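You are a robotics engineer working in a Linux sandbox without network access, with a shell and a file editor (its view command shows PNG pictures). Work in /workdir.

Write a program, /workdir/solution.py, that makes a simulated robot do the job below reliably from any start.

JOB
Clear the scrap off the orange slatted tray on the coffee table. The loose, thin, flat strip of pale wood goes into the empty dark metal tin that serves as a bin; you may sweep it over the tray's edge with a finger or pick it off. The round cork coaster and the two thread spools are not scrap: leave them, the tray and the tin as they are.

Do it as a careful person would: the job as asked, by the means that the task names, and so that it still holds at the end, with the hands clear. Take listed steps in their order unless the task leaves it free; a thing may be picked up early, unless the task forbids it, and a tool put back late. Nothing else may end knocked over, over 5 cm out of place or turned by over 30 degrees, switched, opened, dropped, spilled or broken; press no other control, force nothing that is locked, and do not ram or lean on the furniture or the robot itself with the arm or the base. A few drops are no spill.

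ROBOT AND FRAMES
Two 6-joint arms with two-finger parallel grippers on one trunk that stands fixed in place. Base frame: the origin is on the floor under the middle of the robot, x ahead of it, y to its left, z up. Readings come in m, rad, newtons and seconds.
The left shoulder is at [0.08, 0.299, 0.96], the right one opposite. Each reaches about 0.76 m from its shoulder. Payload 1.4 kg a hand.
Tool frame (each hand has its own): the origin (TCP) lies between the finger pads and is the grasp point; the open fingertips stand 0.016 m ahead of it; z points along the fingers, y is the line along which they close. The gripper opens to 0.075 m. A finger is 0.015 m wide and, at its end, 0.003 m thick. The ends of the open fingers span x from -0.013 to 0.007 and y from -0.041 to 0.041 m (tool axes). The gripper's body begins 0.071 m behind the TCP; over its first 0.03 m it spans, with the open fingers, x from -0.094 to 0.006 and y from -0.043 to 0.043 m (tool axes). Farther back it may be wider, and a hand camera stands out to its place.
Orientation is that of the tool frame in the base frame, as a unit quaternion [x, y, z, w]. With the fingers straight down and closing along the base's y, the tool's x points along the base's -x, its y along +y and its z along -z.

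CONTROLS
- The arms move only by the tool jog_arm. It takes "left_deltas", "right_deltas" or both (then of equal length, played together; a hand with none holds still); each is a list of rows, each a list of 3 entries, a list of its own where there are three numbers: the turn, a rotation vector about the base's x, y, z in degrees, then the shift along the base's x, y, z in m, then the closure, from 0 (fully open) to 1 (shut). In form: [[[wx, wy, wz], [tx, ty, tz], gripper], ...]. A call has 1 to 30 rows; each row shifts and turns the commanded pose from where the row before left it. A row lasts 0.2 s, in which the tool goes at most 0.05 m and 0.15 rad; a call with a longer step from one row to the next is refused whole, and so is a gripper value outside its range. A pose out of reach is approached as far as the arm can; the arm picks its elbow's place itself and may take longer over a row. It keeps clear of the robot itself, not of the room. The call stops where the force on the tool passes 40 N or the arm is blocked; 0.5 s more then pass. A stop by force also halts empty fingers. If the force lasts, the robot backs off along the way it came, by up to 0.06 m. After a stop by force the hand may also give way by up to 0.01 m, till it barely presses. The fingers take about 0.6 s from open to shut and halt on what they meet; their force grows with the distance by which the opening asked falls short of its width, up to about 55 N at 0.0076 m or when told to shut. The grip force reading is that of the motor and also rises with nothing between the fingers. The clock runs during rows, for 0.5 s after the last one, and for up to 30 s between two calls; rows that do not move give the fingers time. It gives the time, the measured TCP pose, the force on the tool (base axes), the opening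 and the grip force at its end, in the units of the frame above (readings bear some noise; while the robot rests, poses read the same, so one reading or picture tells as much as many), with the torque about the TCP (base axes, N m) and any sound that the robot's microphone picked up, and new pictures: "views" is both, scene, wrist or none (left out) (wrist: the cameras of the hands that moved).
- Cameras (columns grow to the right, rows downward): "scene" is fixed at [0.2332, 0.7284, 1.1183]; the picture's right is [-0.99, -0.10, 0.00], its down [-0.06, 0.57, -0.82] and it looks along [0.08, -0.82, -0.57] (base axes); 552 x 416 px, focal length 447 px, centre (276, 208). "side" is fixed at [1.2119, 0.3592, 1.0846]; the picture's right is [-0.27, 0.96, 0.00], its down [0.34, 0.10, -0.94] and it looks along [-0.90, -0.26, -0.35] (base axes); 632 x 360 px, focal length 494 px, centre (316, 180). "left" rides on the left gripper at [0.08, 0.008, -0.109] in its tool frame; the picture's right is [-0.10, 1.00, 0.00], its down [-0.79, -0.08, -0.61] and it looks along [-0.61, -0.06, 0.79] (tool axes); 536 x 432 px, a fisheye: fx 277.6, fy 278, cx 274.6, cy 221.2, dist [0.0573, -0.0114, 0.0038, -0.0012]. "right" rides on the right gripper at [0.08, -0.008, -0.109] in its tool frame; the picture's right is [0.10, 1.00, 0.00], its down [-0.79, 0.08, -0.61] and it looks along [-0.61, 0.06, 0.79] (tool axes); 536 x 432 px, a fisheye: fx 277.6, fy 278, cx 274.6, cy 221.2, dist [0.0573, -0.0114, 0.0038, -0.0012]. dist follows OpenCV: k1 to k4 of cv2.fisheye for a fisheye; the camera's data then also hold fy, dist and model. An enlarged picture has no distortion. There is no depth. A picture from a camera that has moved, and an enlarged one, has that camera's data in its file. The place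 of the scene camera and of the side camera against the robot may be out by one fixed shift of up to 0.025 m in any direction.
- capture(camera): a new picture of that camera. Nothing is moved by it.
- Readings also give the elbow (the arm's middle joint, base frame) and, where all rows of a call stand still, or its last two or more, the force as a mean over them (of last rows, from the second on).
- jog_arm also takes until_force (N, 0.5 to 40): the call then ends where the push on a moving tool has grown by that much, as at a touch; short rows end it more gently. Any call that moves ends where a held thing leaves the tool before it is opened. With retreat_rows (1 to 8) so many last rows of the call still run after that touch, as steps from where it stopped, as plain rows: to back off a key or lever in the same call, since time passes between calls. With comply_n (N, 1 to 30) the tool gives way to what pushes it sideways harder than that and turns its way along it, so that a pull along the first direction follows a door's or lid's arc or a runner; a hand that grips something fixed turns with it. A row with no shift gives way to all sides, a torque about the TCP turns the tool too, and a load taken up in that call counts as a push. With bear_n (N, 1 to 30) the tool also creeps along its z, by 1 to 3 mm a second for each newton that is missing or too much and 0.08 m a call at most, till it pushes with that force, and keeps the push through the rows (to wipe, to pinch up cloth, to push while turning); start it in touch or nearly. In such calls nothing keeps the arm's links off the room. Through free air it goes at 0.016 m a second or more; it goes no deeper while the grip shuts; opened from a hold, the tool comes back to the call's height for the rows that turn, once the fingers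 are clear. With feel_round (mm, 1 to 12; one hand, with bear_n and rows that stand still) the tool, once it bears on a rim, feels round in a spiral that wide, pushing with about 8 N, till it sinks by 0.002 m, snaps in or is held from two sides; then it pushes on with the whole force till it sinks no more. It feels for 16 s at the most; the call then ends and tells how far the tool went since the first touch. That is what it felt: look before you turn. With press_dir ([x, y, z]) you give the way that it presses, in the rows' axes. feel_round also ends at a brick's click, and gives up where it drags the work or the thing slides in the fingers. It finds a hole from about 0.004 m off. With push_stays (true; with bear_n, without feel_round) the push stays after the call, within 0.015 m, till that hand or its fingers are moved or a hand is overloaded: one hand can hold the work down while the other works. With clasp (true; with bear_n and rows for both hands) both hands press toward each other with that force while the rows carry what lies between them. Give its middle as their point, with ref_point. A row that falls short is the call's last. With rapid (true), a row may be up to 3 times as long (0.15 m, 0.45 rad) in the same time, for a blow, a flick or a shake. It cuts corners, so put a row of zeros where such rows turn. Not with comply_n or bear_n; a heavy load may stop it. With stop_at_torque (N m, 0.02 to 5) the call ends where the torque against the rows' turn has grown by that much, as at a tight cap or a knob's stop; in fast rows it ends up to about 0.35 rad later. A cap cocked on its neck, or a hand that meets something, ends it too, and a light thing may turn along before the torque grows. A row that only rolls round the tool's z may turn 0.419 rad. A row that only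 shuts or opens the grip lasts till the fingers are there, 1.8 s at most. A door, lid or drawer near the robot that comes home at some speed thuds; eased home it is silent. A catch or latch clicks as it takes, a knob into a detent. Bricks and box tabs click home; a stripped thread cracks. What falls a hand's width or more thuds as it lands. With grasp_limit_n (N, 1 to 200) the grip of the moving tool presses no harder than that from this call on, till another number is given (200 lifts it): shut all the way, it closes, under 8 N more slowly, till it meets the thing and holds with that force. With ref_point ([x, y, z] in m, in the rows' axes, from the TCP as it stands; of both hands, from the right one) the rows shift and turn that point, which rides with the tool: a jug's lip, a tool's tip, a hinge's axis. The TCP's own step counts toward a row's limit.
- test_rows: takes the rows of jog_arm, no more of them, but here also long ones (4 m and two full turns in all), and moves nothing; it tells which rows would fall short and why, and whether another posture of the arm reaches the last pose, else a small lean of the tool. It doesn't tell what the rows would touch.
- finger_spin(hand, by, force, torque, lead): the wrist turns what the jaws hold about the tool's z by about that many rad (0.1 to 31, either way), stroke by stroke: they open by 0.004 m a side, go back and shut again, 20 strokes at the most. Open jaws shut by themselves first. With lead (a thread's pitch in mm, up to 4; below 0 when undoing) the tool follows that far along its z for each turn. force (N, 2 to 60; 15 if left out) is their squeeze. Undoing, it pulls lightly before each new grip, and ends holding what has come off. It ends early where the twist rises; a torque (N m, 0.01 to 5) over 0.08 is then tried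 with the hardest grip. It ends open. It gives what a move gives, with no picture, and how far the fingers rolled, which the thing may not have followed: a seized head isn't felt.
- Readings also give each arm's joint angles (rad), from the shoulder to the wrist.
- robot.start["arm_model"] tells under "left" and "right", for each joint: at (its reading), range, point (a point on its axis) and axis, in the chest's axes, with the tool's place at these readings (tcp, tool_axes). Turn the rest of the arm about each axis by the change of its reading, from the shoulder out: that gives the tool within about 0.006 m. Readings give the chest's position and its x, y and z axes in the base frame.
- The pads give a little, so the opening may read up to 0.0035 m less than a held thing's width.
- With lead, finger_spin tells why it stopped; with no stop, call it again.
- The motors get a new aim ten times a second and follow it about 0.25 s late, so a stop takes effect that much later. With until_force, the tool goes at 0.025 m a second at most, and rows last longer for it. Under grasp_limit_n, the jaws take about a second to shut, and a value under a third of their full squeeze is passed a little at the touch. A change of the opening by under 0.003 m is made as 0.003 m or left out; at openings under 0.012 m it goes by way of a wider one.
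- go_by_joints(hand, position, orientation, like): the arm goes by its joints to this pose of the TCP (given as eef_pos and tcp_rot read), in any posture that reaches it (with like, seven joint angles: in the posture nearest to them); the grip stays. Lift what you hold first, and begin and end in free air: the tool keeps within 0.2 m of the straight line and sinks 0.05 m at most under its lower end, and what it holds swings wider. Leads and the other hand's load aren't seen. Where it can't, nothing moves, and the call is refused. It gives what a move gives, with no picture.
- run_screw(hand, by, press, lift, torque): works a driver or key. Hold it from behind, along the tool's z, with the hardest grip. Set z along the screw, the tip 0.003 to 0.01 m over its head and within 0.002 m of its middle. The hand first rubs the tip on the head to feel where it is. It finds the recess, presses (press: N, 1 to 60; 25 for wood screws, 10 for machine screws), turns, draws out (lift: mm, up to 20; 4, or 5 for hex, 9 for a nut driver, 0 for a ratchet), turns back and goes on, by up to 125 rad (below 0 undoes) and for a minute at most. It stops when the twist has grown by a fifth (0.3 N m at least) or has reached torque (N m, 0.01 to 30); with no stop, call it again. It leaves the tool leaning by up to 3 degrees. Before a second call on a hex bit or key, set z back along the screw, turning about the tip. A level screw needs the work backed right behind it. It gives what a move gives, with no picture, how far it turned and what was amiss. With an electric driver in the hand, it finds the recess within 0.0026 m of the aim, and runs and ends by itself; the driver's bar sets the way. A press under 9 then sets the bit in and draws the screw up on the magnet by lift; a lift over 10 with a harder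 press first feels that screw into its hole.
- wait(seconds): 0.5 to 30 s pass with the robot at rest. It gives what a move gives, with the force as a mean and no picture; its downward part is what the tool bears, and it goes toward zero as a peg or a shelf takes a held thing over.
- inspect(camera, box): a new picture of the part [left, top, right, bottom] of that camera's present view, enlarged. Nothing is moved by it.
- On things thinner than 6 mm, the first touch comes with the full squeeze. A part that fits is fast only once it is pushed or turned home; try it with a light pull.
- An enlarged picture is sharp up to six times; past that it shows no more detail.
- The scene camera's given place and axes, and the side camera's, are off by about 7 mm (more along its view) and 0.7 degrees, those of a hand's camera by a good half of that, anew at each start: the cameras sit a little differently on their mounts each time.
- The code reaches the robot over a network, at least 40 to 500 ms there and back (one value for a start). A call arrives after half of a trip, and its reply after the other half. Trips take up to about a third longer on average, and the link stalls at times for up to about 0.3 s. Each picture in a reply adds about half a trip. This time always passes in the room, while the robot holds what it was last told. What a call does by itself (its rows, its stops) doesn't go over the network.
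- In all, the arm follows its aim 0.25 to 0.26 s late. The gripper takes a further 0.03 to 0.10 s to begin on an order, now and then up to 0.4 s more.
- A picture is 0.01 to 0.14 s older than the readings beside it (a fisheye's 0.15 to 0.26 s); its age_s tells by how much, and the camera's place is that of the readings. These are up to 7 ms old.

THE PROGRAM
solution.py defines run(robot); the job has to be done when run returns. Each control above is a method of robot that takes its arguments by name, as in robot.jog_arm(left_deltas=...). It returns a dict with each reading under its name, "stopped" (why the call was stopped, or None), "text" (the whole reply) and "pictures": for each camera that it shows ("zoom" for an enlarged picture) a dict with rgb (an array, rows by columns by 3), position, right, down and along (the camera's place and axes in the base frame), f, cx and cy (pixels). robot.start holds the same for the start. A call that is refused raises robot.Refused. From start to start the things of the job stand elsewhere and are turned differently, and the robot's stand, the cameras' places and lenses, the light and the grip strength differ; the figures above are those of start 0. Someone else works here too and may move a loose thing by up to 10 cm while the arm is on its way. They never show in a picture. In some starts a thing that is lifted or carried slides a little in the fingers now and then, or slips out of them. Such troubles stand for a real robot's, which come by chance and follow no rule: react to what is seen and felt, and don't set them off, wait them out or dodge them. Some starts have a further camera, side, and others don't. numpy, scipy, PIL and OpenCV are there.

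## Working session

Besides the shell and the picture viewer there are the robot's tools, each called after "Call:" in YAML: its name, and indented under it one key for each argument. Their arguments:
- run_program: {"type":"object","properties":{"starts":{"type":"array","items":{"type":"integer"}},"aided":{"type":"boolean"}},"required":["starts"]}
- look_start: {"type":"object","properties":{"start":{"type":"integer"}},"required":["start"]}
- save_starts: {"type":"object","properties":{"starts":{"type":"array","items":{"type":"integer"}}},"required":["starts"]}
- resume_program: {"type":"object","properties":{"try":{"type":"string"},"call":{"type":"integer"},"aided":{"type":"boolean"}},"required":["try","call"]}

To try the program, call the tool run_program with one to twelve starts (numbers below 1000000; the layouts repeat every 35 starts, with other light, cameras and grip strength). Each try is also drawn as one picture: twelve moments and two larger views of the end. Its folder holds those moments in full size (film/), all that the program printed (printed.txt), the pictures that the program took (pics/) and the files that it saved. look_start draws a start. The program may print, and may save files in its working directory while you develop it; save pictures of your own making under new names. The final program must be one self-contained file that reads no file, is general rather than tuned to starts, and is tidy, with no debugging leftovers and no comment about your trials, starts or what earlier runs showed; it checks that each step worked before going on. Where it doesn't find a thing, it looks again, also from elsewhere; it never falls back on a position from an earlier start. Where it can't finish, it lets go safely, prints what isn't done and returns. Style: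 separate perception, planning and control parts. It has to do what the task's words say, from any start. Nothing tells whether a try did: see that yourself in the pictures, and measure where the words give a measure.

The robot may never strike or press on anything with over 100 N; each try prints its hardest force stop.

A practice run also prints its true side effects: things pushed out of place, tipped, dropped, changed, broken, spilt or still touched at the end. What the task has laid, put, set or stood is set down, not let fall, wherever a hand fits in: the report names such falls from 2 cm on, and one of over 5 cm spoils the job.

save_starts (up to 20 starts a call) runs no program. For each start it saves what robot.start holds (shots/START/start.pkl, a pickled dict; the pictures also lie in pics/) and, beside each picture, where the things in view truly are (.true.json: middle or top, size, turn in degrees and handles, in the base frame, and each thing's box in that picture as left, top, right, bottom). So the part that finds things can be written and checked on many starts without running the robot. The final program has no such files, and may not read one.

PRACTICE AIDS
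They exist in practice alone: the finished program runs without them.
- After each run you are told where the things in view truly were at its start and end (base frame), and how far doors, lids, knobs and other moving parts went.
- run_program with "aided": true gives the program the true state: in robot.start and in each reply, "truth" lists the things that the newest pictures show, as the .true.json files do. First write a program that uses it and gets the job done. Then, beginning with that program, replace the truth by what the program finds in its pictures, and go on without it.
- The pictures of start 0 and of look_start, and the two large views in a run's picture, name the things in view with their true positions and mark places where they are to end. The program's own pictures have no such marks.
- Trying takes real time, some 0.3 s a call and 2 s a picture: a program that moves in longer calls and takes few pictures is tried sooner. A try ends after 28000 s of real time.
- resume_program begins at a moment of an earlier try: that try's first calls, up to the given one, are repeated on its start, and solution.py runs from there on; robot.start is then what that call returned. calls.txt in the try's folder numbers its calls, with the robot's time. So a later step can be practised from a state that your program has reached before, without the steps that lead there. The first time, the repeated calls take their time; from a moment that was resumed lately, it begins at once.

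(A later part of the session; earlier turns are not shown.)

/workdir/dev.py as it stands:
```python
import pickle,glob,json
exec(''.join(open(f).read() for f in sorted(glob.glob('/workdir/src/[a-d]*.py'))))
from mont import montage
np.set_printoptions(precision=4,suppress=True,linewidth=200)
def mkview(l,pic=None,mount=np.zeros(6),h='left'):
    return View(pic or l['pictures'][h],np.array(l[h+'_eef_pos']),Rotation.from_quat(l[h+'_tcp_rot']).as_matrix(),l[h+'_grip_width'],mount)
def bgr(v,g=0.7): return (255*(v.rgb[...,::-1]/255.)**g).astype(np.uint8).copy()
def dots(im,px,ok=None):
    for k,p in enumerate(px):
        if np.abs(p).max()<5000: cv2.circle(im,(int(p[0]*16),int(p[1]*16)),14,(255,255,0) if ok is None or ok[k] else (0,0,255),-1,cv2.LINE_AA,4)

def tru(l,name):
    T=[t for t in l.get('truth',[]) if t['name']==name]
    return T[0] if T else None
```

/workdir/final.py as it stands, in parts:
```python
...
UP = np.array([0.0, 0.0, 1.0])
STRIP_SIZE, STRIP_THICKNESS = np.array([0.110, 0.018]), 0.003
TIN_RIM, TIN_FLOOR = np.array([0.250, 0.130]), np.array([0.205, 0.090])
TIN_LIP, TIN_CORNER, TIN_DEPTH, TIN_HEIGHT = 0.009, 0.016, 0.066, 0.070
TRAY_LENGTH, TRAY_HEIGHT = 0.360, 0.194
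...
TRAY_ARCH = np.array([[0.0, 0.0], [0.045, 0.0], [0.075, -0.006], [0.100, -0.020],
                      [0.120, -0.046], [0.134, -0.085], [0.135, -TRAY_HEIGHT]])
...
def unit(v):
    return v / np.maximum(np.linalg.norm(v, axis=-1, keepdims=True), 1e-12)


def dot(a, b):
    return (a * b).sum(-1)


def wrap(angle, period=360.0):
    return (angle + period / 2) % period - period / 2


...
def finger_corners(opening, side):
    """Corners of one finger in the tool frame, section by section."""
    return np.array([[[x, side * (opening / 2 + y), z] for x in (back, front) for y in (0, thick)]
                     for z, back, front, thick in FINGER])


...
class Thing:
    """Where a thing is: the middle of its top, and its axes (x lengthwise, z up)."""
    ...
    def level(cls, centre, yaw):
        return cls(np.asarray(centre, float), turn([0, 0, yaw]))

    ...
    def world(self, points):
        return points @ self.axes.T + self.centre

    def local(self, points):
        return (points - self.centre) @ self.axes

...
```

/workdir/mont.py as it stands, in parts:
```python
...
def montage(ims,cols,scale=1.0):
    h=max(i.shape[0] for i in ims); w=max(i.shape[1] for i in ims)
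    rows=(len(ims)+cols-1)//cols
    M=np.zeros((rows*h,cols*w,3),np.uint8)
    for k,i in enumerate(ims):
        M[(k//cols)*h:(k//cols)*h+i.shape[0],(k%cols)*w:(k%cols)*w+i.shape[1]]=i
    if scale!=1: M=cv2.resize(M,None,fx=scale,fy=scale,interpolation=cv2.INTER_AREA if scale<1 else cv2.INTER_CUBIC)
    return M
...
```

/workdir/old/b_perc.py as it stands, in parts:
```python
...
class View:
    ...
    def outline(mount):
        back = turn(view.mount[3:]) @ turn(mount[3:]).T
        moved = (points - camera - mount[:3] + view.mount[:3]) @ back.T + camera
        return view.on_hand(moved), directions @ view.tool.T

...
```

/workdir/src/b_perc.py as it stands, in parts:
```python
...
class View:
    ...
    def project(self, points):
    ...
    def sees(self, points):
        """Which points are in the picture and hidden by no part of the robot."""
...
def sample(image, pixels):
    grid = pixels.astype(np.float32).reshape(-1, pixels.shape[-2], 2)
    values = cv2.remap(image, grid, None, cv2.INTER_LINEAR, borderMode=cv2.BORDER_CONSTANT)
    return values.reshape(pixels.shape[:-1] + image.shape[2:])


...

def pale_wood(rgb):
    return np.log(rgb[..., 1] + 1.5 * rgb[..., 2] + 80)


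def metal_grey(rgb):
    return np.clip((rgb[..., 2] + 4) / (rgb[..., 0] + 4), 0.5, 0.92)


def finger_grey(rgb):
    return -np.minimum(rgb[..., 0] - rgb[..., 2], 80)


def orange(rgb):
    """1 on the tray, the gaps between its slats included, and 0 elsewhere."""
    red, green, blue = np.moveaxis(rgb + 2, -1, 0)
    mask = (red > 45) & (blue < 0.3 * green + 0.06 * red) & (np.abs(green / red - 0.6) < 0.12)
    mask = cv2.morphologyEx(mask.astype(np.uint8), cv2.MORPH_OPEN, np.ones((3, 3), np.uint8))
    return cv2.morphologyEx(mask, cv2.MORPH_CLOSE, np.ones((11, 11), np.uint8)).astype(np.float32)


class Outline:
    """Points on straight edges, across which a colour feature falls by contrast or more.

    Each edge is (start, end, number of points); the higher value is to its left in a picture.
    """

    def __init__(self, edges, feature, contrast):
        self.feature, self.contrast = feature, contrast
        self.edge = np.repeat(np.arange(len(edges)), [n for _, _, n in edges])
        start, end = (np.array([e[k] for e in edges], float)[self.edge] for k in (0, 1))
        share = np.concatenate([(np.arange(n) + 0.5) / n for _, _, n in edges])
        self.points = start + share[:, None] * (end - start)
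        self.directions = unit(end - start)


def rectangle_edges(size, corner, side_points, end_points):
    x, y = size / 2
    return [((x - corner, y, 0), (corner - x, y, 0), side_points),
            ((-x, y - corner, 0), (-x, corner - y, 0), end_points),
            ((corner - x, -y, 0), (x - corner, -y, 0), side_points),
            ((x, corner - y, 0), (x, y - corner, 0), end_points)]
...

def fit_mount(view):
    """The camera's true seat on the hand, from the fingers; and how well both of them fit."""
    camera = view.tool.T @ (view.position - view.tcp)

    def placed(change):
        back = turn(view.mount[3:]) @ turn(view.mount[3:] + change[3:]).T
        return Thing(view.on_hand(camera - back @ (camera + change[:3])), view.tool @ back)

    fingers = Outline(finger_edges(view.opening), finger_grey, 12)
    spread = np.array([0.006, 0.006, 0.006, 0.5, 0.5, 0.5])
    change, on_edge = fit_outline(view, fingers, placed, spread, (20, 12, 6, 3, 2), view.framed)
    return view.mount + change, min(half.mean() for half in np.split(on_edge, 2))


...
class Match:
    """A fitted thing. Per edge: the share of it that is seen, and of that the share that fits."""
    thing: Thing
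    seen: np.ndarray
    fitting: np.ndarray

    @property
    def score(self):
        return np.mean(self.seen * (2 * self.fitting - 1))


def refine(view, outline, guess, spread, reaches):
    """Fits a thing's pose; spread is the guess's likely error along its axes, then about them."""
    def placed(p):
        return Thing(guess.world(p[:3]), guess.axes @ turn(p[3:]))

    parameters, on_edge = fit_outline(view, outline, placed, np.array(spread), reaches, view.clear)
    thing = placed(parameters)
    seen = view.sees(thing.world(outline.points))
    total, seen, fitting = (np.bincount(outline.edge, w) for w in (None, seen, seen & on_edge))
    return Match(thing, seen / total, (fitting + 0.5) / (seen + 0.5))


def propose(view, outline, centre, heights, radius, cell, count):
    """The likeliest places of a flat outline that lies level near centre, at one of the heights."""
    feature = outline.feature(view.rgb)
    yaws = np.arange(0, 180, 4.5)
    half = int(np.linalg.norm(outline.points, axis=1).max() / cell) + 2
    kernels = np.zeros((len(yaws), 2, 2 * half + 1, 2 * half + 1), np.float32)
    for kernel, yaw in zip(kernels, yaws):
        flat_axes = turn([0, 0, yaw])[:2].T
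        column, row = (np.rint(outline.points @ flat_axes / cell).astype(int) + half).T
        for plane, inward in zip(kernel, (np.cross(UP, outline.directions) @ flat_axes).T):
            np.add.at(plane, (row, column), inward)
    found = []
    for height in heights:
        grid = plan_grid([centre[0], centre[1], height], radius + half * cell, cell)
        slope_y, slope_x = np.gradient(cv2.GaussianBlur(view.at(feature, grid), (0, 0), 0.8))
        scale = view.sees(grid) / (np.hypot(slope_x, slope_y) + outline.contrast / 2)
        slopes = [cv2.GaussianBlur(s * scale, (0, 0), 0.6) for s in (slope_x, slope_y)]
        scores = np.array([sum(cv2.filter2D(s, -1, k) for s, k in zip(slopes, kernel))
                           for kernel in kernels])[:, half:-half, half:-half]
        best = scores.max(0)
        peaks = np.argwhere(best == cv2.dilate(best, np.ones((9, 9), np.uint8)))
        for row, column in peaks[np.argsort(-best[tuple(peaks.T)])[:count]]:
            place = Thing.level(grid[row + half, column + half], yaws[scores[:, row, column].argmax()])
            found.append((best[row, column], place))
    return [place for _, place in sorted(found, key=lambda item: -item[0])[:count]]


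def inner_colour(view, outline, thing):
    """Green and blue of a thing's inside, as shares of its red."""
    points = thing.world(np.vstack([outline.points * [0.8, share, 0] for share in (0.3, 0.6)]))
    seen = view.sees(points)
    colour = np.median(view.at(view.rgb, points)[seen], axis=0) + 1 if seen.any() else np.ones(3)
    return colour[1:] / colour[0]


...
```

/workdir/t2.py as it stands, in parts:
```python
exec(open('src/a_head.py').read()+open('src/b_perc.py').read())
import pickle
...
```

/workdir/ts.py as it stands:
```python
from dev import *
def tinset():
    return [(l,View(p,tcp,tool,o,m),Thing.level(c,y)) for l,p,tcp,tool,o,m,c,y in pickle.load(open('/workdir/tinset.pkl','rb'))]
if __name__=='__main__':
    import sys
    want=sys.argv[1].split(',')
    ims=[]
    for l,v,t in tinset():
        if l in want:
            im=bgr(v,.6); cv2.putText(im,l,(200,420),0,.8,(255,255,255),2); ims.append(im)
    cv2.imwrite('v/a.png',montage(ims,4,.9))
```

View /workdir/v/a.png

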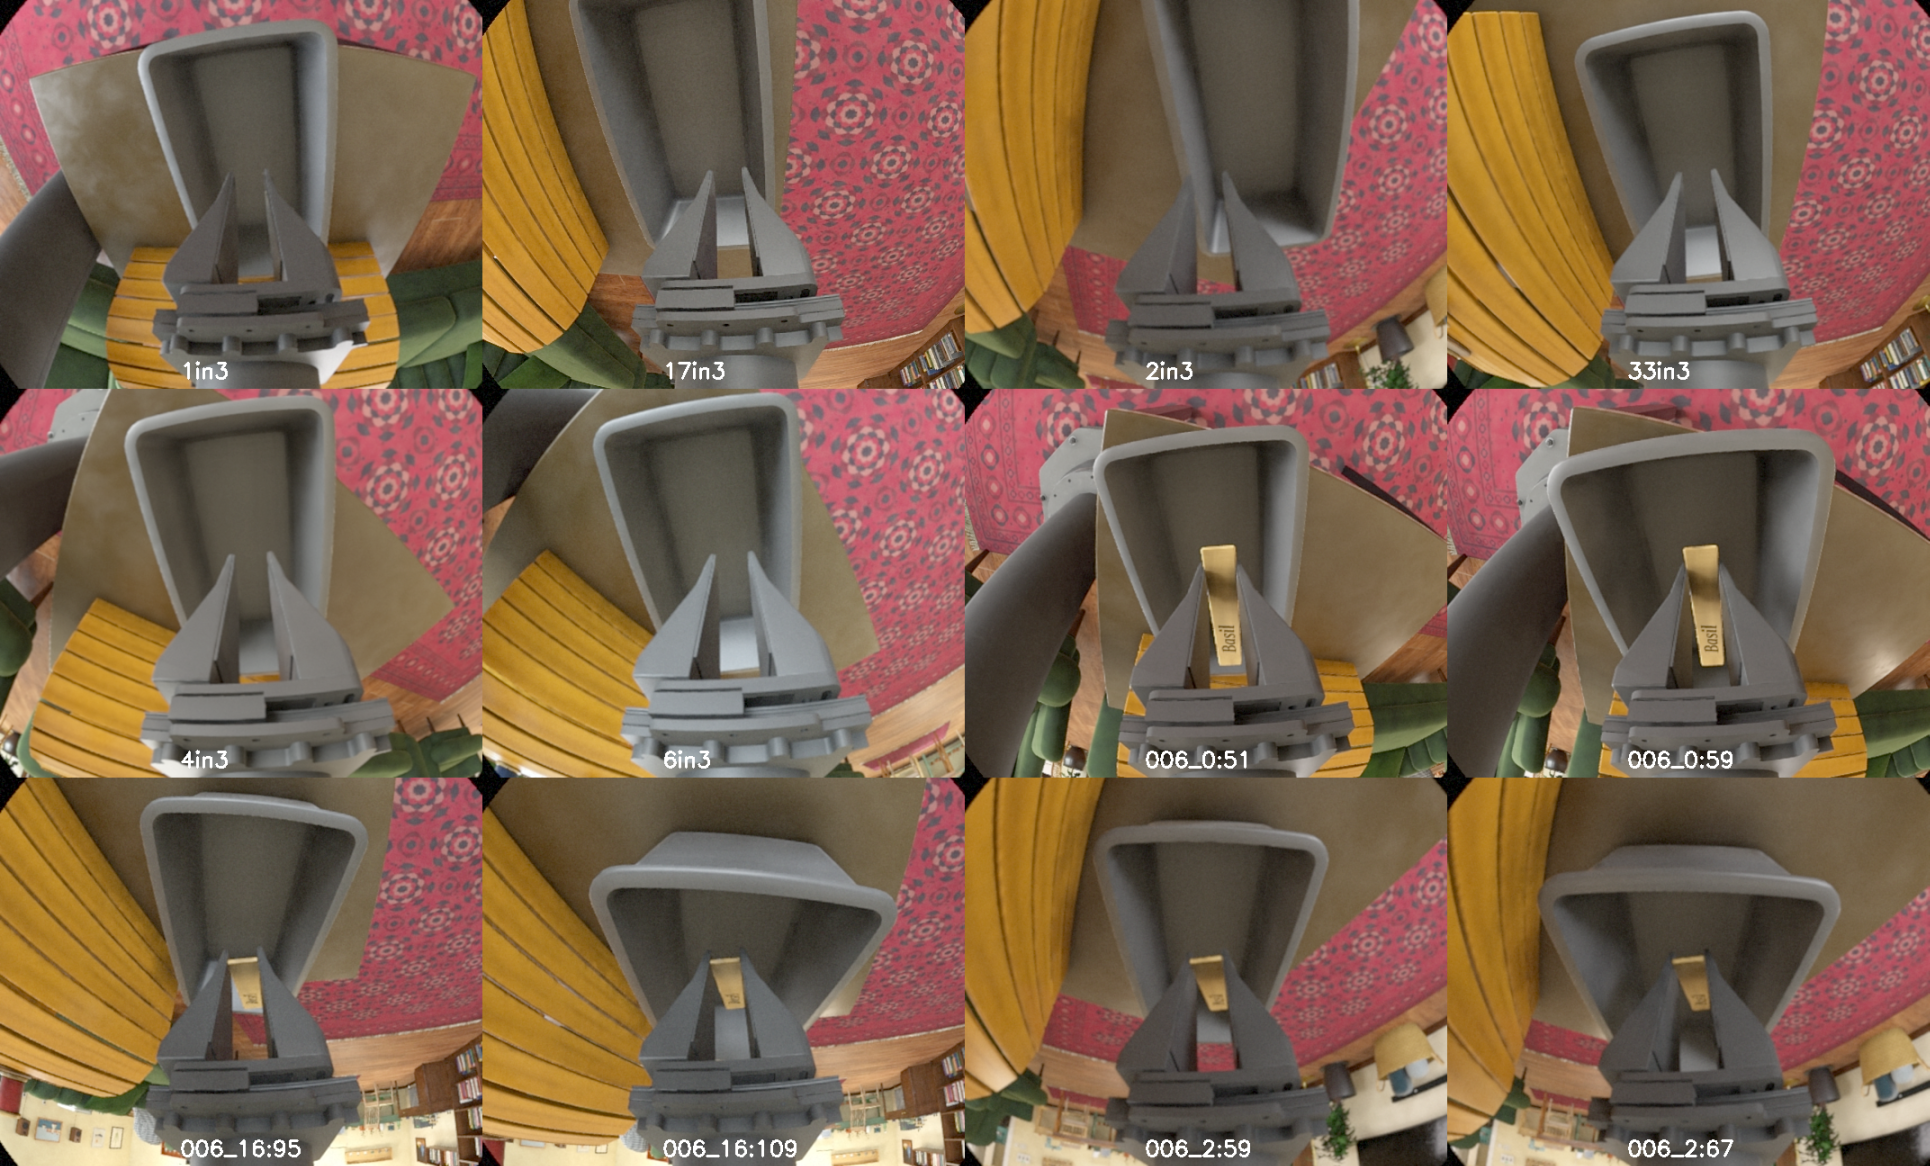

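```bash
cd /workdir && cp -r src src_v1 && python - <<'EOF'
import re
p='src/b_perc.py'; s=open(p).read()
a=s.index('def pale_wood'); b=s.index('def fit_mount')
new='''def pale_wood(rgb):
    return np.log(rgb[..., 1] + 1.5 * rgb[..., 2] + 80) / 0.05


def metal_grey(rgb):
    return np.clip((rgb[..., 2] + 4) / (rgb[..., 0] + 4), 0.35, 0.92) / 0.06


def shade(rgb):
    return -np.log(rgb[..., 2] + 10) / 0.1


def finger_grey(rgb):
    return -np.minimum(rgb[..., 0] - rgb[..., 2], 80) / 12


def orange(rgb):
    """1 on the tray, the gaps between its slats included, and 0 elsewhere."""
    red, green, blue = np.moveaxis(rgb + 2, -1, 0)
    mask = (red > 45) & (blue < 0.3 * green + 0.06 * red) & (np.abs(green / red - 0.6) < 0.12)
    mask = cv2.morphologyEx(mask.astype(np.uint8), cv2.MORPH_OPEN, np.ones((3, 3), np.uint8))
    return cv2.morphologyEx(mask, cv2.MORPH_CLOSE, np.ones((11, 11), np.uint8)).astype(np.float32)


def tray_wood(rgb):
    return orange(rgb) / 0.3


class Outline:
    """Points on straight edges, each of which is (start, end, number of points).

    A part is (edges, feature): across those edges, from left to right in a picture, that colour
    feature falls by 1 or more.
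    """

    def __init__(self, *parts):
        self.features = [feature for _, feature in parts]
        starts, ends, counts, part = (np.array(column) for column in zip(
            *[(*edge, k) for k, (edges, _) in enumerate(parts) for edge in edges]))
        self.edge, self.part = np.repeat(np.arange(len(counts)), counts), np.repeat(part, counts)
        share = np.concatenate([(np.arange(n) + 0.5) / n for n in counts])
        self.points = starts[self.edge] + share[:, None] * (ends - starts)[self.edge]
        self.directions = unit(ends - starts)[self.edge]


def rectangle_edges(size, corner, side_points, end_points):
    x, y = size / 2
    return [((x - corner, y, 0), (corner - x, y, 0), side_points),
            ((-x, y - corner, 0), (-x, corner - y, 0), end_points),
            ((corner - x, -y, 0), (x - corner, -y, 0), side_points),
            ((x, corner - y, 0), (x, y - corner, 0), end_points)]


def tray_edges():
    """The arch at both ends, and between them the foot of the wall on the +y side."""
    arch = np.vstack([TRAY_ARCH[1] * [-1, 1], TRAY_ARCH[1:]])
    end = np.c_[np.full(len(arch), TRAY_LENGTH / 2), arch]
    chain = np.vstack([end, end[::-1] * [-1, 1, 1]])
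    counts = [8, 3, 3, 3, 4, 8]
    return list(zip(chain, chain[1:], counts + [24] + counts[::-1]))


def finger_edges(opening):
    edges = []
    for side in (-1, 1):
        sections = finger_corners(opening, side)
        chain = np.vstack([sections[2::-1, 3], sections[0, 2], sections[:2, 0]])[::side]
        edges += zip(chain, chain[1:], [14, 14, 4, 4, 14][::side])
    return edges


STRIP = Outline((rectangle_edges(STRIP_SIZE, 0.001, 22, 8), pale_wood))
TIN = Outline((rectangle_edges(TIN_RIM, TIN_CORNER, 36, 24), metal_grey),
              (rectangle_edges(TIN_RIM - 2 * TIN_LIP, TIN_CORNER - TIN_LIP, 36, 24), shade))
TRAY = Outline((tray_edges(), tray_wood))


def nearest_edges(view, features, outline, thing, reach, usable):
    """For each outline point: the best edge within reach pixels, its normal and its contrast."""
    pixels = view.project(thing.world(outline.points))
    ahead = view.project(thing.world(outline.points + 1e-3 * outline.directions))
    normal = unit(ahead - pixels) @ [[0, 1], [-1, 0]]
    steps = np.arange(-reach, reach + 0.1, 0.25)
    line = pixels[:, None] + steps[:, None] * normal[:, None]
    gap = 1.25 * normal[:, None]
    drop = sample(features, line - gap) - sample(features, line + gap)
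    drop = drop[np.arange(len(line)), :, outline.part] * sample(usable, line)
    best = np.argmax(drop * (1 - 0.5 * (steps / reach) ** 2), axis=1)
    near = np.abs(steps - steps[best][:, None]) <= 1.5
    peak = np.where(near, drop, 0).max(1)
    weight = near * (np.maximum(drop - 0.6 * peak[:, None], 0) + 1e-9)
    return pixels + normal * (dot(weight, steps) / weight.sum(1))[:, None], normal, peak


def fit_outline(view, outline, placed, spread, reaches, usable):
    """Finds the parameters for which placed(parameters), a Thing, puts an outline on edges.

    spread is how far from zero each parameter is expected; reaches are search widths in pixels.
    Returns the parameters, and which of the outline's points lie on an edge.
    """
    features = np.dstack([cv2.GaussianBlur(f(view.rgb), (0, 0), 0.5) for f in outline.features])
    scaled = np.zeros(len(spread))
    for reach in reaches:
        thing = placed(scaled * spread)
        edge, normal, contrast = nearest_edges(view, features, outline, thing, reach, usable)
        found = contrast > 1

        def misses(s):
            return dot(view.project(placed(s * spread).world(outline.points)) - edge, normal)

        def residuals(s):
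            miss = misses(s)[found] / max(0.3, reach / 8)
            return np.r_[np.sign(miss) * np.sqrt(np.log1p(miss ** 2) * 20 / len(found)), s]

        scaled = least_squares(residuals, scaled, max_nfev=25).x
    return scaled * spread, found & (np.abs(misses(scaled)) < 0.6 * reach)


'''
s=s[:a]+new+s[b:]
s=s.replace("Outline(finger_edges(view.opening), finger_grey, 12)","Outline((finger_edges(view.opening), finger_grey))")
s=s.replace('''    """A fitted thing. Per edge: the share of it that is seen, and of that the share that fits."""''','''    """A fitted thing. Per side: the share of it that is seen, and of that the share that fits."""''')
s=s.replace('''    total, seen, fitting = (np.bincount(outline.edge, w) for w in (None, seen, seen & on_edge))
    return Match(thing, seen / total, (fitting + 0.5) / (seen + 0.5))''','''    total, seen, fitting = (np.bincount(outline.edge, weights).reshape(len(outline.features), -1)
                            for weights in (None, seen, seen & on_edge))
    return Match(thing, (seen / total).mean(0), ((fitting + 0.5) / (seen + 0.5)).max(0))''')
s=s.replace('''    feature = outline.feature(view.rgb)
    yaws = np.arange(0, 180, 4.5)
    half = int(np.linalg.norm(outline.points, axis=1).max() / cell) + 2''','''    feature = outline.features[0](view.rgb)
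    points, directions = outline.points[outline.part == 0], outline.directions[outline.part == 0]
    yaws = np.arange(0, 180, 4.5)
    half = int(np.linalg.norm(points, axis=1).max() / cell) + 2''')
s=s.replace("np.rint(outline.points @ flat_axes","np.rint(points @ flat_axes").replace("np.cross(UP, outline.directions)","np.cross(UP, directions)").replace("+ outline.contrast / 2)","+ 0.5)")
open(p,'w').write(s)
EOF
cat > t11.py <<'EOF'
from ts import *
import sys,time
sel=sys.argv[1] if len(sys.argv)>1 else ''
rng=np.random.default_rng(1); ims=[]
for l,v,t in tinset():
    h=v.position[2]-.55
    if h>.25 or h<.075 or not any(l.startswith(x) or x in l for x in sel.split(',')): continue
    last=Thing.level(t.centre+rng.normal(size=3)*[.008,.008,.005],t.yaw+rng.normal()*2)
    t0=time.process_time()
    g=[last]+propose(v,TIN,last.centre,last.centre[2]+np.array([-.012,0,.012]),.14,.004,3)
    M=[refine(v,TIN,x,[.012,.012,.012,2.5,2.5,3],np.array([12,6,3,2])*min(3,.35/h)) for x in g]
    def d(m): return (t.local(m.thing.centre)*1e3).round().astype(int).tolist(),round(float(wrap(m.thing.yaw-t.yaw,180)),1)
    b=max(M,key=lambda m:m.score)
    print(l,'h%.2f'%h,'best',d(b),'seen',b.seen.round(2),'fit',b.fitting.round(2),'sc %.2f'%b.score,'col %.2f'%inner_colour(v,TIN,b.thing)[1],'|',[(round(float(m.score),2),int(np.linalg.norm(m.thing.centre-b.thing.centre)*1e3)) for m in M],'%.1f'%(time.process_time()-t0))
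    im=bgr(v,.6); P=b.thing.world(TIN.points); dots(im,v.project(P)[v.sees(P)]); cv2.putText(im,l,(200,420),0,.8,(255,255,255),2); ims.append(im)
cv2.imwrite('v/a.png',montage(ims[::max(1,len(ims)//20)][:20],5,.72))
EOF
python t11.py
```

```text
1in2 h0.23 best ([-1, -2, 0], 2.1) seen [0.81 0.29 0.97 1.  ] fit [1.   0.07 1.   1.  ] sc 0.63 col 0.77 | [(0.63, 0), (0.63, 0), (0.63, 0), (0.63, 0)] 0.5
1in3 h0.16 best ([-1, 0, -1], 2.1) seen [0.64 0.   0.79 1.  ] fit [1. 1. 1. 1.] sc 0.61 col 0.75 | [(0.61, 0), (0.61, 0), (0.61, 0), (0.61, 0)] 0.5
10in2 h0.23 best ([-2, 1, -4], 2.9) seen [0.74 0.35 0.94 1.  ] fit [1. 1. 1. 1.] sc 0.76 col 0.70 | [(0.76, 0), (0.76, 0), (0.76, 0), (0.76, 0)] 0.5
10in3 h0.22 best ([-4, 3, -2], 2.9) seen [0.96 1.   0.75 0.35] fit [1. 1. 1. 1.] sc 0.77 col 0.69 | [(0.76, 0), (0.76, 0), (0.76, 0), (0.77, 0)] 0.5
17in2 h0.23 best ([5, 1, -2], 0.6) seen [0.99 1.   0.76 0.31] fit [1. 1. 1. 1.] sc 0.77 col 0.67 | [(0.77, 0), (0.77, 1), (0.77, 1), (0.77, 0)] 0.6
17in3 h0.17 best ([5, -1, -5], 0.6) seen [0.69 0.   1.   0.21] fit [1. 1. 1. 1.] sc 0.48 col 0.73 | [(0.47, 5), (0.37, 32), (0.48, 0), (0.41, 32)] 0.5
2in2 h0.23 best ([2, 4, -1], 2.7) seen [1.   1.   0.78 0.31] fit [1. 1. 1. 1.] sc 0.77 col 0.69 | [(0.44, 36), (0.77, 0), (0.63, 14), (0.77, 0)] 0.5
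2in3 h0.16 best ([-2, -1, -11], 2.6) seen [0.88 0.35 0.92 0.  ] fit [1. 1. 1. 1.] sc 0.54 col 0.68 | [(0.54, 0), (0.24, 36), (0.47, 12), (0.13, 38)] 0.6
33in2 h0.23 best ([4, -5, -1], 2.9) seen [0.93 1.   0.82 0.29] fit [1. 1. 1. 1.] sc 0.76 col 0.68 | [(0.1, 20), (0.72, 0), (0.76, 0), (0.74, 0)] 0.5
33in3 h0.16 best ([1, -5, -2], 2.9) seen [0.76 1.   0.68 0.04] fit [1. 1. 1. 1.] sc 0.62 col 0.68 | [(0.62, 0), (0.62, 0), (0.62, 0), (0.03, 85)] 0.6
4in2 h0.22 best ([8, -4, -1], 1.1) seen [0.81 1.   0.78 0.35] fit [0.97 1.   1.   0.53] sc 0.64 col 0.68 | [(0.64, 0), (0.64, 0), (0.64, 0), (0.64, 0)] 0.4
4in3 h0.15 best ([4, -6, -2], 1.2) seen [0.67 1.   0.67 0.  ] fit [1. 1. 1. 1.] sc 0.58 col 0.69 | [(0.58, 0), (0.58, 0), (0.58, 0), (0.09, 82)] 0.5
5in2 h0.22 best ([6, 4, 0], 1.0) seen [0.75 0.33 0.9  1.  ] fit [1. 1. 1. 1.] sc 0.75 col 0.79 | [(0.29, 10), (0.75, 0), (0.75, 0), (0.75, 0)] 0.5
5in3 h0.15 best ([7, 2, 0], 0.8) seen [0.72 1.   0.64 0.12] fit [1.   0.96 1.   1.  ] sc 0.60 col 0.81 | [(0.6, 0), (0.6, 0), (0.6, 0), (-0.04, 82)] 0.5
6in2 h0.22 best ([-6, 17, 1], 1.0) seen [0.85 0.33 0.76 1.  ] fit [1.  1.  0.9 1. ] sc 0.70 col 0.76 | [(0.16, 20), (0.69, 0), (0.7, 0), (0.69, 0)] 0.5
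6in3 h0.15 best ([-2, 15, 0], 1.1) seen [0.71 0.06 0.64 0.96] fit [1.   1.   0.92 1.  ] sc 0.57 col 0.76 | [(-0.0, 20), (0.55, 0), (0.55, 0), (0.57, 0)] 0.6
8in2 h0.22 best ([3, -8, -1], -1.6) seen [0.89 1.   0.89 0.33] fit [1. 1. 1. 1.] sc 0.78 col 0.77 | [(0.78, 0), (0.78, 0), (0.78, 0), (0.78, 0)] 0.5
8in3 h0.16 best ([-1, -7, -2], -1.6) seen [0.75 1.   0.75 0.25] fit [1. 1. 1. 1.] sc 0.69 col 0.76 | [(0.69, 0), (0.69, 0), (0.69, 0), (0.69, 0)] 0.6
006_0:45 h0.15 best ([2, 1, -5], -1.1) seen [0.56 1.   0.78 0.29] fit [1. 1. 1. 1.] sc 0.66 col 0.62 | [(0.66, 0), (0.66, 1), (0.66, 0), (0.13, 83)] 0.6
006_0:51 h0.14 best ([4, -1, -5], -1.3) seen [0.67 0.31 0.65 1.  ] fit [1.   0.88 1.   1.  ] sc 0.64 col 0.63 | [(0.64, 0), (0.64, 0), (0.64, 0), (-0.16, 101)] 0.5
006_0:55 h0.12 best ([8, -13, -25], -1.2) seen [0.67 0.29 0.58 1.  ] fit [1.   0.6  0.95 1.  ] sc 0.56 col 0.63 | [(0.54, 23), (0.54, 23), (0.54, 23), (0.56, 0)] 0.5
006_0:59 h0.10 best ([6, -3, -4], -1.4) seen [0.57 1.   0.53 0.  ] fit [1.   1.   0.95 1.  ] sc 0.51 col 0.63 | [(0.51, 0), (0.51, 0), (0.51, 0), (0.22, 80)] 0.6
006_0:63 h0.08 best ([6, -5, -4], -1.4) seen [0.51 0.98 0.51 0.  ] fit [1.  1.  0.9 1. ] sc 0.48 col 0.63 | [(0.48, 0), (0.48, 0), (0.19, 79), (0.48, 0)] 0.5
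006_16:89 h0.14 best ([2, -1, 2], 3.0) seen [0.85 1.   0.86 0.29] fit [1. 1. 1. 1.] sc 0.75 col 0.73 | [(0.75, 0), (0.75, 0), (0.75, 0), (0.25, 19)] 0.6
006_16:95 h0.13 best ([2, -5, 2], 2.8) seen [0.76 1.   0.97 0.29] fit [1. 1. 1. 1.] sc 0.76 col 0.74 | [(0.76, 0), (0.76, 0), (0.76, 1), (0.38, 17)] 0.6
006_16:101 h0.11 best ([1, -4, 2], 3.1) seen [0.75 1.   0.79 0.29] fit [1. 1. 1. 1.] sc 0.71 col 0.72 | [(0.71, 0), (0.71, 0), (0.71, 1), (0.71, 0)] 0.6
006_16:105 h0.09 best ([1, -1, 1], 3.0) seen [0.68 0.29 0.67 1.  ] fit [1. 1. 1. 1.] sc 0.66 col 0.73 | [(0.65, 0), (0.65, 0), (0.65, 1), (0.66, 0)] 0.6
006_16:121 h0.14 best ([3, -4, 1], 2.6) seen [0.76 1.   1.   0.29] fit [1. 1. 1. 1.] sc 0.76 col 0.72 | [(0.76, 0), (0.76, 1), (0.76, 1), (0.76, 0)] 0.6
006_16:127 h0.15 best ([1, -4, 1], 2.7) seen [0.69 0.31 0.97 1.  ] fit [1. 1. 1. 1.] sc 0.74 col 0.71 | [(0.74, 0), (0.74, 0), (0.74, 0), (0.74, 1)] 0.6
006_16:131 h0.13 best ([0, -4, 2], 2.8) seen [0.56 0.29 0.86 1.  ] fit [1. 1. 1. 1.] sc 0.68 col 0.71 | [(0.67, 1), (0.67, 1), (0.68, 0), (0.18, 21)] 0.6
006_16:135 h0.11 best ([0, -3, 0], 3.5) seen [0.47 0.   0.76 1.  ] fit [1. 1. 1. 1.] sc 0.56 col 0.72 | [(0.56, 0), (0.56, 0), (0.56, 0), (0.15, 26)] 0.5
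006_16:139 h0.08 best ([-7, -4, -1], 3.5) seen [0.42 0.   0.74 1.  ] fit [1. 1. 1. 1.] sc 0.54 col 0.70 | [(0.2, 21), (0.52, 6), (0.14, 28), (0.54, 0)] 0.6
006_16:155 h0.14 best ([2, -2, 2], 3.0) seen [0.92 1.   0.75 0.29] fit [1. 1. 1. 1.] sc 0.74 col 0.73 | [(0.74, 0), (0.74, 0), (0.74, 0), (0.74, 0)] 0.5
006_16:161 h0.13 best ([2, -3, 1], 2.9) seen [0.83 1.   0.93 0.31] fit [1. 1. 1. 1.] sc 0.77 col 0.73 | [(0.77, 0), (0.76, 0), (0.76, 0), (0.76, 0)] 0.5
006_16:165 h0.11 best ([1, -3, 2], 3.1) seen [0.76 0.29 0.67 1.  ] fit [1. 1. 1. 1.] sc 0.68 col 0.73 | [(0.67, 1), (0.68, 0), (0.68, 1), (0.68, 0)] 0.6
006_16:169 h0.09 best ([1, -1, 2], 3.6) seen [0.68 0.27 0.61 1.  ] fit [1. 1. 1. 1.] sc 0.64 col 0.73 | [(0.64, 6), (0.64, 0), (0.64, 0), (0.4, 11)] 0.6
006_16:184 h0.15 best ([3, -4, 1], 3.1) seen [0.97 1.   0.83 0.27] fit [1.   1.   1.   0.87] sc 0.75 col 0.72 | [(0.75, 0), (0.75, 0), (0.75, 0), (0.75, 0)] 0.5
006_16:190 h0.13 best ([1, -5, 2], 2.8) seen [0.81 0.27 0.89 1.  ] fit [1. 1. 1. 1.] sc 0.74 col 0.73 | [(0.74, 0), (0.74, 0), (0.74, 0), (0.37, 13)] 0.5
006_16:197 h0.12 best ([2, -5, 1], 3.2) seen [0.76 0.29 0.9  1.  ] fit [1. 1. 1. 1.] sc 0.74 col 0.73 | [(0.74, 0), (0.73, 1), (0.73, 1), (0.74, 0)] 0.5
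006_16:201 h0.10 best ([-5, -4, 1], 2.8) seen [0.74 1.   0.64 0.25] fit [1. 1. 1. 1.] sc 0.66 col 0.73 | [(0.66, 0), (0.64, 6), (0.64, 7), (0.32, 15)] 0.5
006_16:205 h0.08 best ([0, -1, 1], 3.2) seen [0.6  1.   0.47 0.  ] fit [1. 1. 1. 1.] sc 0.52 col 0.71 | [(0.52, 0), (0.06, 39), (0.25, 17), (-0.06, 9)] 0.6
006_16:217 h0.15 best ([2, -3, 2], 3.0) seen [0.93 1.   0.78 0.29] fit [1. 1. 1. 1.] sc 0.75 col 0.74 | [(0.75, 0), (0.75, 0), (0.75, 0), (0.26, 89)] 0.5
006_16:223 h0.13 best ([2, -5, 2], 3.0) seen [0.93 0.27 0.81 1.  ] fit [1. 1. 1. 1.] sc 0.75 col 0.74 | [(0.75, 1), (0.75, 0), (0.75, 0), (0.75, 1)] 0.5
006_16:227 h0.11 best ([2, -4, 1], 3.2) seen [0.75 0.29 0.67 0.98] fit [1. 1. 1. 1.] sc 0.67 col 0.72 | [(0.67, 0), (0.66, 1), (0.67, 0), (0.67, 0)] 0.6
006_16:231 h0.08 best ([0, -4, 2], 3.4) seen [0.61 0.96 0.65 0.25] fit [1. 1. 1. 1.] sc 0.62 col 0.71 | [(0.62, 0), (0.62, 0), (0.62, 0), (0.35, 14)] 0.5
006_2:54 h0.16 best ([2, 0, -10], 3.2) seen [0.88 0.27 0.92 1.  ] fit [1.   0.33 1.   1.  ] sc 0.68 col 0.65 | [(0.68, 0), (0.68, 0), (0.68, 0), (0.68, 0)] 0.5
006_2:59 h0.13 best ([3, 1, -8], 2.7) seen [0.72 0.27 0.69 1.  ] fit [1.   0.08 1.   1.  ] sc 0.55 col 0.64 | [(0.55, 0), (0.55, 0), (0.38, 14), (0.55, 0)] 0.5
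006_2:63 h0.10 best ([3, 0, -5], 2.7) seen [0.6  0.27 0.62 1.  ] fit [0.96 1.   1.   1.  ] sc 0.61 col 0.64 | [(0.61, 0), (0.61, 0), (0.27, 76), (0.3, 16)] 0.5
006_2:67 h0.08 best ([6, 3, 1], 2.0) seen [0.54 0.   0.47 1.  ] fit [0.86 1.   1.   1.  ] sc 0.47 col 0.62 | [(0.47, 0), (0.46, 0), (0.24, 72), (-0.04, 11)] 0.6
006_2:84 h0.16 best ([5, 5, 1], 2.7) seen [0.86 1.   0.93 0.27] fit [1.   1.   1.   0.69] sc 0.72 col 0.67 | [(0.69, 11), (0.69, 11), (0.69, 11), (0.72, 0)] 0.5
006_2:89 h0.13 best ([3, 0, -8], 2.9) seen [0.72 1.   0.71 0.29] fit [1.   1.   1.   0.07] sc 0.54 col 0.65 | [(0.24, 23), (0.54, 0), (0.39, 14), (0.54, 0)] 0.5
006_2:93 h0.10 best ([2, -1, -6], 3.1) seen [0.6  0.25 0.64 1.  ] fit [1. 1. 1. 1.] sc 0.62 col 0.63 | [(0.62, 0), (0.62, 0), (0.3, 16), (0.54, 8)] 0.5
006_2:97 h0.08 best ([3, -2, -6], 2.9) seen [0.53 1.   0.54 0.  ] fit [1.   1.   0.95 1.  ] sc 0.50 col 0.63 | [(0.48, 0), (0.46, 7), (0.5, 0), (0.05, 31)] 0.5
006_2:118 h0.16 best ([3, 2, -10], 2.8) seen [0.93 0.29 0.93 1.  ] fit [1.   0.73 1.   1.  ] sc 0.75 col 0.65 | [(0.75, 0), (0.75, 0), (0.75, 0), (0.66, 11)] 0.5
006_2:123 h0.13 best ([3, 0, -8], 2.9) seen [0.76 1.   0.71 0.29] fit [1.   1.   1.   0.07] sc 0.55 col 0.64 | [(0.55, 0), (0.55, 0), (0.55, 0), (0.42, 18)] 0.5
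006_2:127 h0.11 best ([3, 0, -5], 2.6) seen [0.62 0.25 0.64 1.  ] fit [0.92 1.   1.   1.  ] sc 0.60 col 0.64 | [(0.6, 0), (0.6, 0), (0.52, 2), (0.24, 80)] 0.5
006_2:131 h0.08 best ([3, -1, -5], 2.9) seen [0.53 0.   0.54 1.  ] fit [0.8 1.  1.  1. ] sc 0.47 col 0.63 | [(0.47, 0), (0.22, 20), (0.47, 0), (0.43, 8)] 0.5
006_2:148 h0.15 best ([5, 6, 1], 2.7) seen [1.   0.6  0.86 0.27] fit [1.   1.   1.   0.69] sc 0.64 col 0.67 | [(0.56, 10), (0.56, 10), (0.56, 10), (0.64, 0)] 0.4
006_2:154 h0.14 best ([5, 1, -9], 2.8) seen [0.76 0.29 0.99 1.  ] fit [1.   0.33 1.   1.  ] sc 0.66 col 0.63 | [(0.66, 0), (0.66, 0), (0.66, 0), (0.24, 27)] 0.5
006_2:158 h0.12 best ([3, 1, -7], 2.8) seen [0.83 1.   0.68 0.29] fit [1.   1.   1.   0.87] sc 0.68 col 0.64 | [(0.68, 0), (0.68, 0), (0.68, 0), (0.68, 0)] 0.5
006_2:162 h0.10 best ([2, 0, -5], 2.7) seen [0.69 1.   0.58 0.27] fit [1.   1.   0.96 1.  ] sc 0.62 col 0.65 | [(0.62, 0), (0.62, 0), (0.51, 1), (0.05, 83)] 0.5
006_2:187 h0.15 best ([4, 3, -9], 2.8) seen [1.   0.54 0.86 0.29] fit [1.   1.   1.   0.33] sc 0.58 col 0.66 | [(0.56, 0), (0.56, 0), (0.56, 0), (0.58, 0)] 0.4
006_2:192 h0.12 best ([6, 5, 0], 2.7) seen [0.97 0.71 0.68 0.27] fit [1.   1.   0.92 1.  ] sc 0.63 col 0.65 | [(0.56, 8), (0.56, 8), (0.63, 0), (0.56, 8)] 0.4
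006_2:196 h0.10 best ([6, 4, 0], 2.6) seen [0.82 1.   0.58 0.25] fit [1.   1.   0.91 1.  ] sc 0.64 col 0.65 | [(0.62, 6), (0.64, 0), (0.55, 7), (0.24, 82)] 0.5
006_2:216 h0.15 best ([4, 4, -9], 2.7) seen [1.   0.75 0.75 0.44] fit [1.   1.   1.   0.57] sc 0.64 col 0.67 | [(0.62, 0), (0.62, 0), (0.64, 0), (0.62, 9)] 0.5
006_2:222 h0.14 best ([3, 1, -9], 2.8) seen [0.86 1.   0.81 0.27] fit [1.   1.   1.   0.33] sc 0.64 col 0.64 | [(0.64, 0), (0.64, 0), (0.64, 0), (0.64, 0)] 0.5
006_2:227 h0.11 best ([3, 0, -6], 3.0) seen [0.69 0.27 0.67 1.  ] fit [1.   0.47 1.   1.  ] sc 0.59 col 0.65 | [(0.59, 0), (0.53, 0), (0.53, 0), (0.28, 79)] 0.5
006_2:231 h0.09 best ([3, 0, -5], 2.7) seen [0.53 1.   0.6  0.19] fit [1.   1.   0.83 0.71] sc 0.50 col 0.65 | [(0.49, 0), (0.5, 0), (0.29, 7), (0.18, 69)] 0.5
006_3:47 h0.16 best ([-3, 8, -15], 0.4) seen [0.75 1.   0.71 0.29] fit [1.   1.   1.   0.33] sc 0.59 col 0.62 | [(0.55, 0), (0.59, 0), (0.54, 10), (0.54, 10)] 0.5
006_3:53 h0.15 best ([-3, 3, -5], 0.2) seen [0.64 1.   0.6  0.  ] fit [1. 1. 1. 1.] sc 0.56 col 0.62 | [(0.54, 0), (0.54, 0), (0.56, 0), (0.11, 85)] 0.5
006_3:63 h0.16 best ([-3, 3, -4], 0.4) seen [0.67 1.   0.69 0.27] fit [1.   0.96 1.   0.38] sc 0.55 col 0.61 | [(0.53, 0), (0.53, 0), (0.55, 0), (0.55, 0)] 0.5
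006_3:69 h0.14 best ([-3, 4, -4], 0.2) seen [0.69 1.   0.61 0.  ] fit [1.   0.96 1.   1.  ] sc 0.56 col 0.60 | [(0.56, 0), (0.56, 0), (0.56, 0), (0.38, 39)] 0.5
006_3:74 h0.12 best ([-2, 6, -12], 0.2) seen [0.58 1.   0.57 0.  ] fit [1. 1. 1. 1.] sc 0.54 col 0.60 | [(0.53, 7), (0.53, 7), (0.54, 0), (0.23, 76)] 0.5
006_3:85 h0.16 best ([-3, 3, -4], 0.3) seen [0.74 1.   0.67 0.29] fit [1.   1.   1.   0.47] sc 0.60 col 0.61 | [(0.58, 0), (0.6, 0), (0.6, 0), (0.36, 34)] 0.4
006_3:95 h0.15 best ([-2, 3, -5], 0.3) seen [0.69 1.   0.64 0.29] fit [1. 1. 1. 1.] sc 0.66 col 0.61 | [(0.65, 0), (0.66, 0), (0.65, 0), (0.33, 61)] 0.5
006_3:100 h0.12 best ([-2, 6, -12], 0.3) seen [0.67 0.69 0.61 0.  ] fit [1. 1. 1. 1.] sc 0.49 col 0.59 | [(0.47, 7), (0.47, 7), (0.49, 0), (0.31, 17)] 0.5
006_3:107 h0.15 best ([-3, 4, -4], 0.1) seen [0.64 1.   0.58 0.  ] fit [1. 1. 1. 1.] sc 0.56 col 0.58 | [(0.56, 0), (0.56, 0), (0.56, 0), (0.31, 57)] 0.5
006_3:112 h0.12 best ([-1, 6, -12], 0.3) seen [0.58 1.   0.57 0.  ] fit [1. 1. 1. 1.] sc 0.54 col 0.59 | [(0.51, 7), (0.51, 7), (0.54, 0), (0.29, 74)] 0.5
006_3:122 h0.16 best ([-3, 3, -5], 0.3) seen [0.67 1.   0.67 0.29] fit [1.   0.96 1.   1.  ] sc 0.64 col 0.61 | [(0.64, 0), (0.64, 0), (0.64, 0), (0.64, 0)] 0.5
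006_3:128 h0.14 best ([-3, 3, -4], 0.2) seen [0.67 1.   0.58 0.  ] fit [1. 1. 1. 1.] sc 0.56 col 0.61 | [(0.56, 0), (0.56, 0), (0.56, 0), (0.33, 62)] 0.6
006_3:133 h0.12 best ([-1, 7, -12], 0.4) seen [0.6  1.   0.57 0.  ] fit [1. 1. 1. 1.] sc 0.54 col 0.57 | [(0.51, 7), (0.51, 7), (0.54, 0), (0.33, 76)] 0.5
006_3:143 h0.16 best ([-3, 3, -4], 0.2) seen [0.72 1.   0.69 0.27] fit [1.  1.  1.  0.2] sc 0.56 col 0.61 | [(0.56, 0), (0.54, 0), (0.56, 0), (0.54, 0)] 0.4
006_3:148 h0.13 best ([-2, 7, -12], 0.4) seen [0.69 1.   0.58 0.  ] fit [1. 1. 1. 1.] sc 0.57 col 0.62 | [(0.54, 8), (0.57, 0), (0.54, 8), (0.37, 39)] 0.4
006_3:152 h0.10 best ([-1, 7, -11], 0.3) seen [0.61 0.77 0.56 0.  ] fit [1. 1. 1. 1.] sc 0.48 col 0.59 | [(0.48, 6), (0.48, 0), (0.48, 6), (0.28, 58)] 0.5
```

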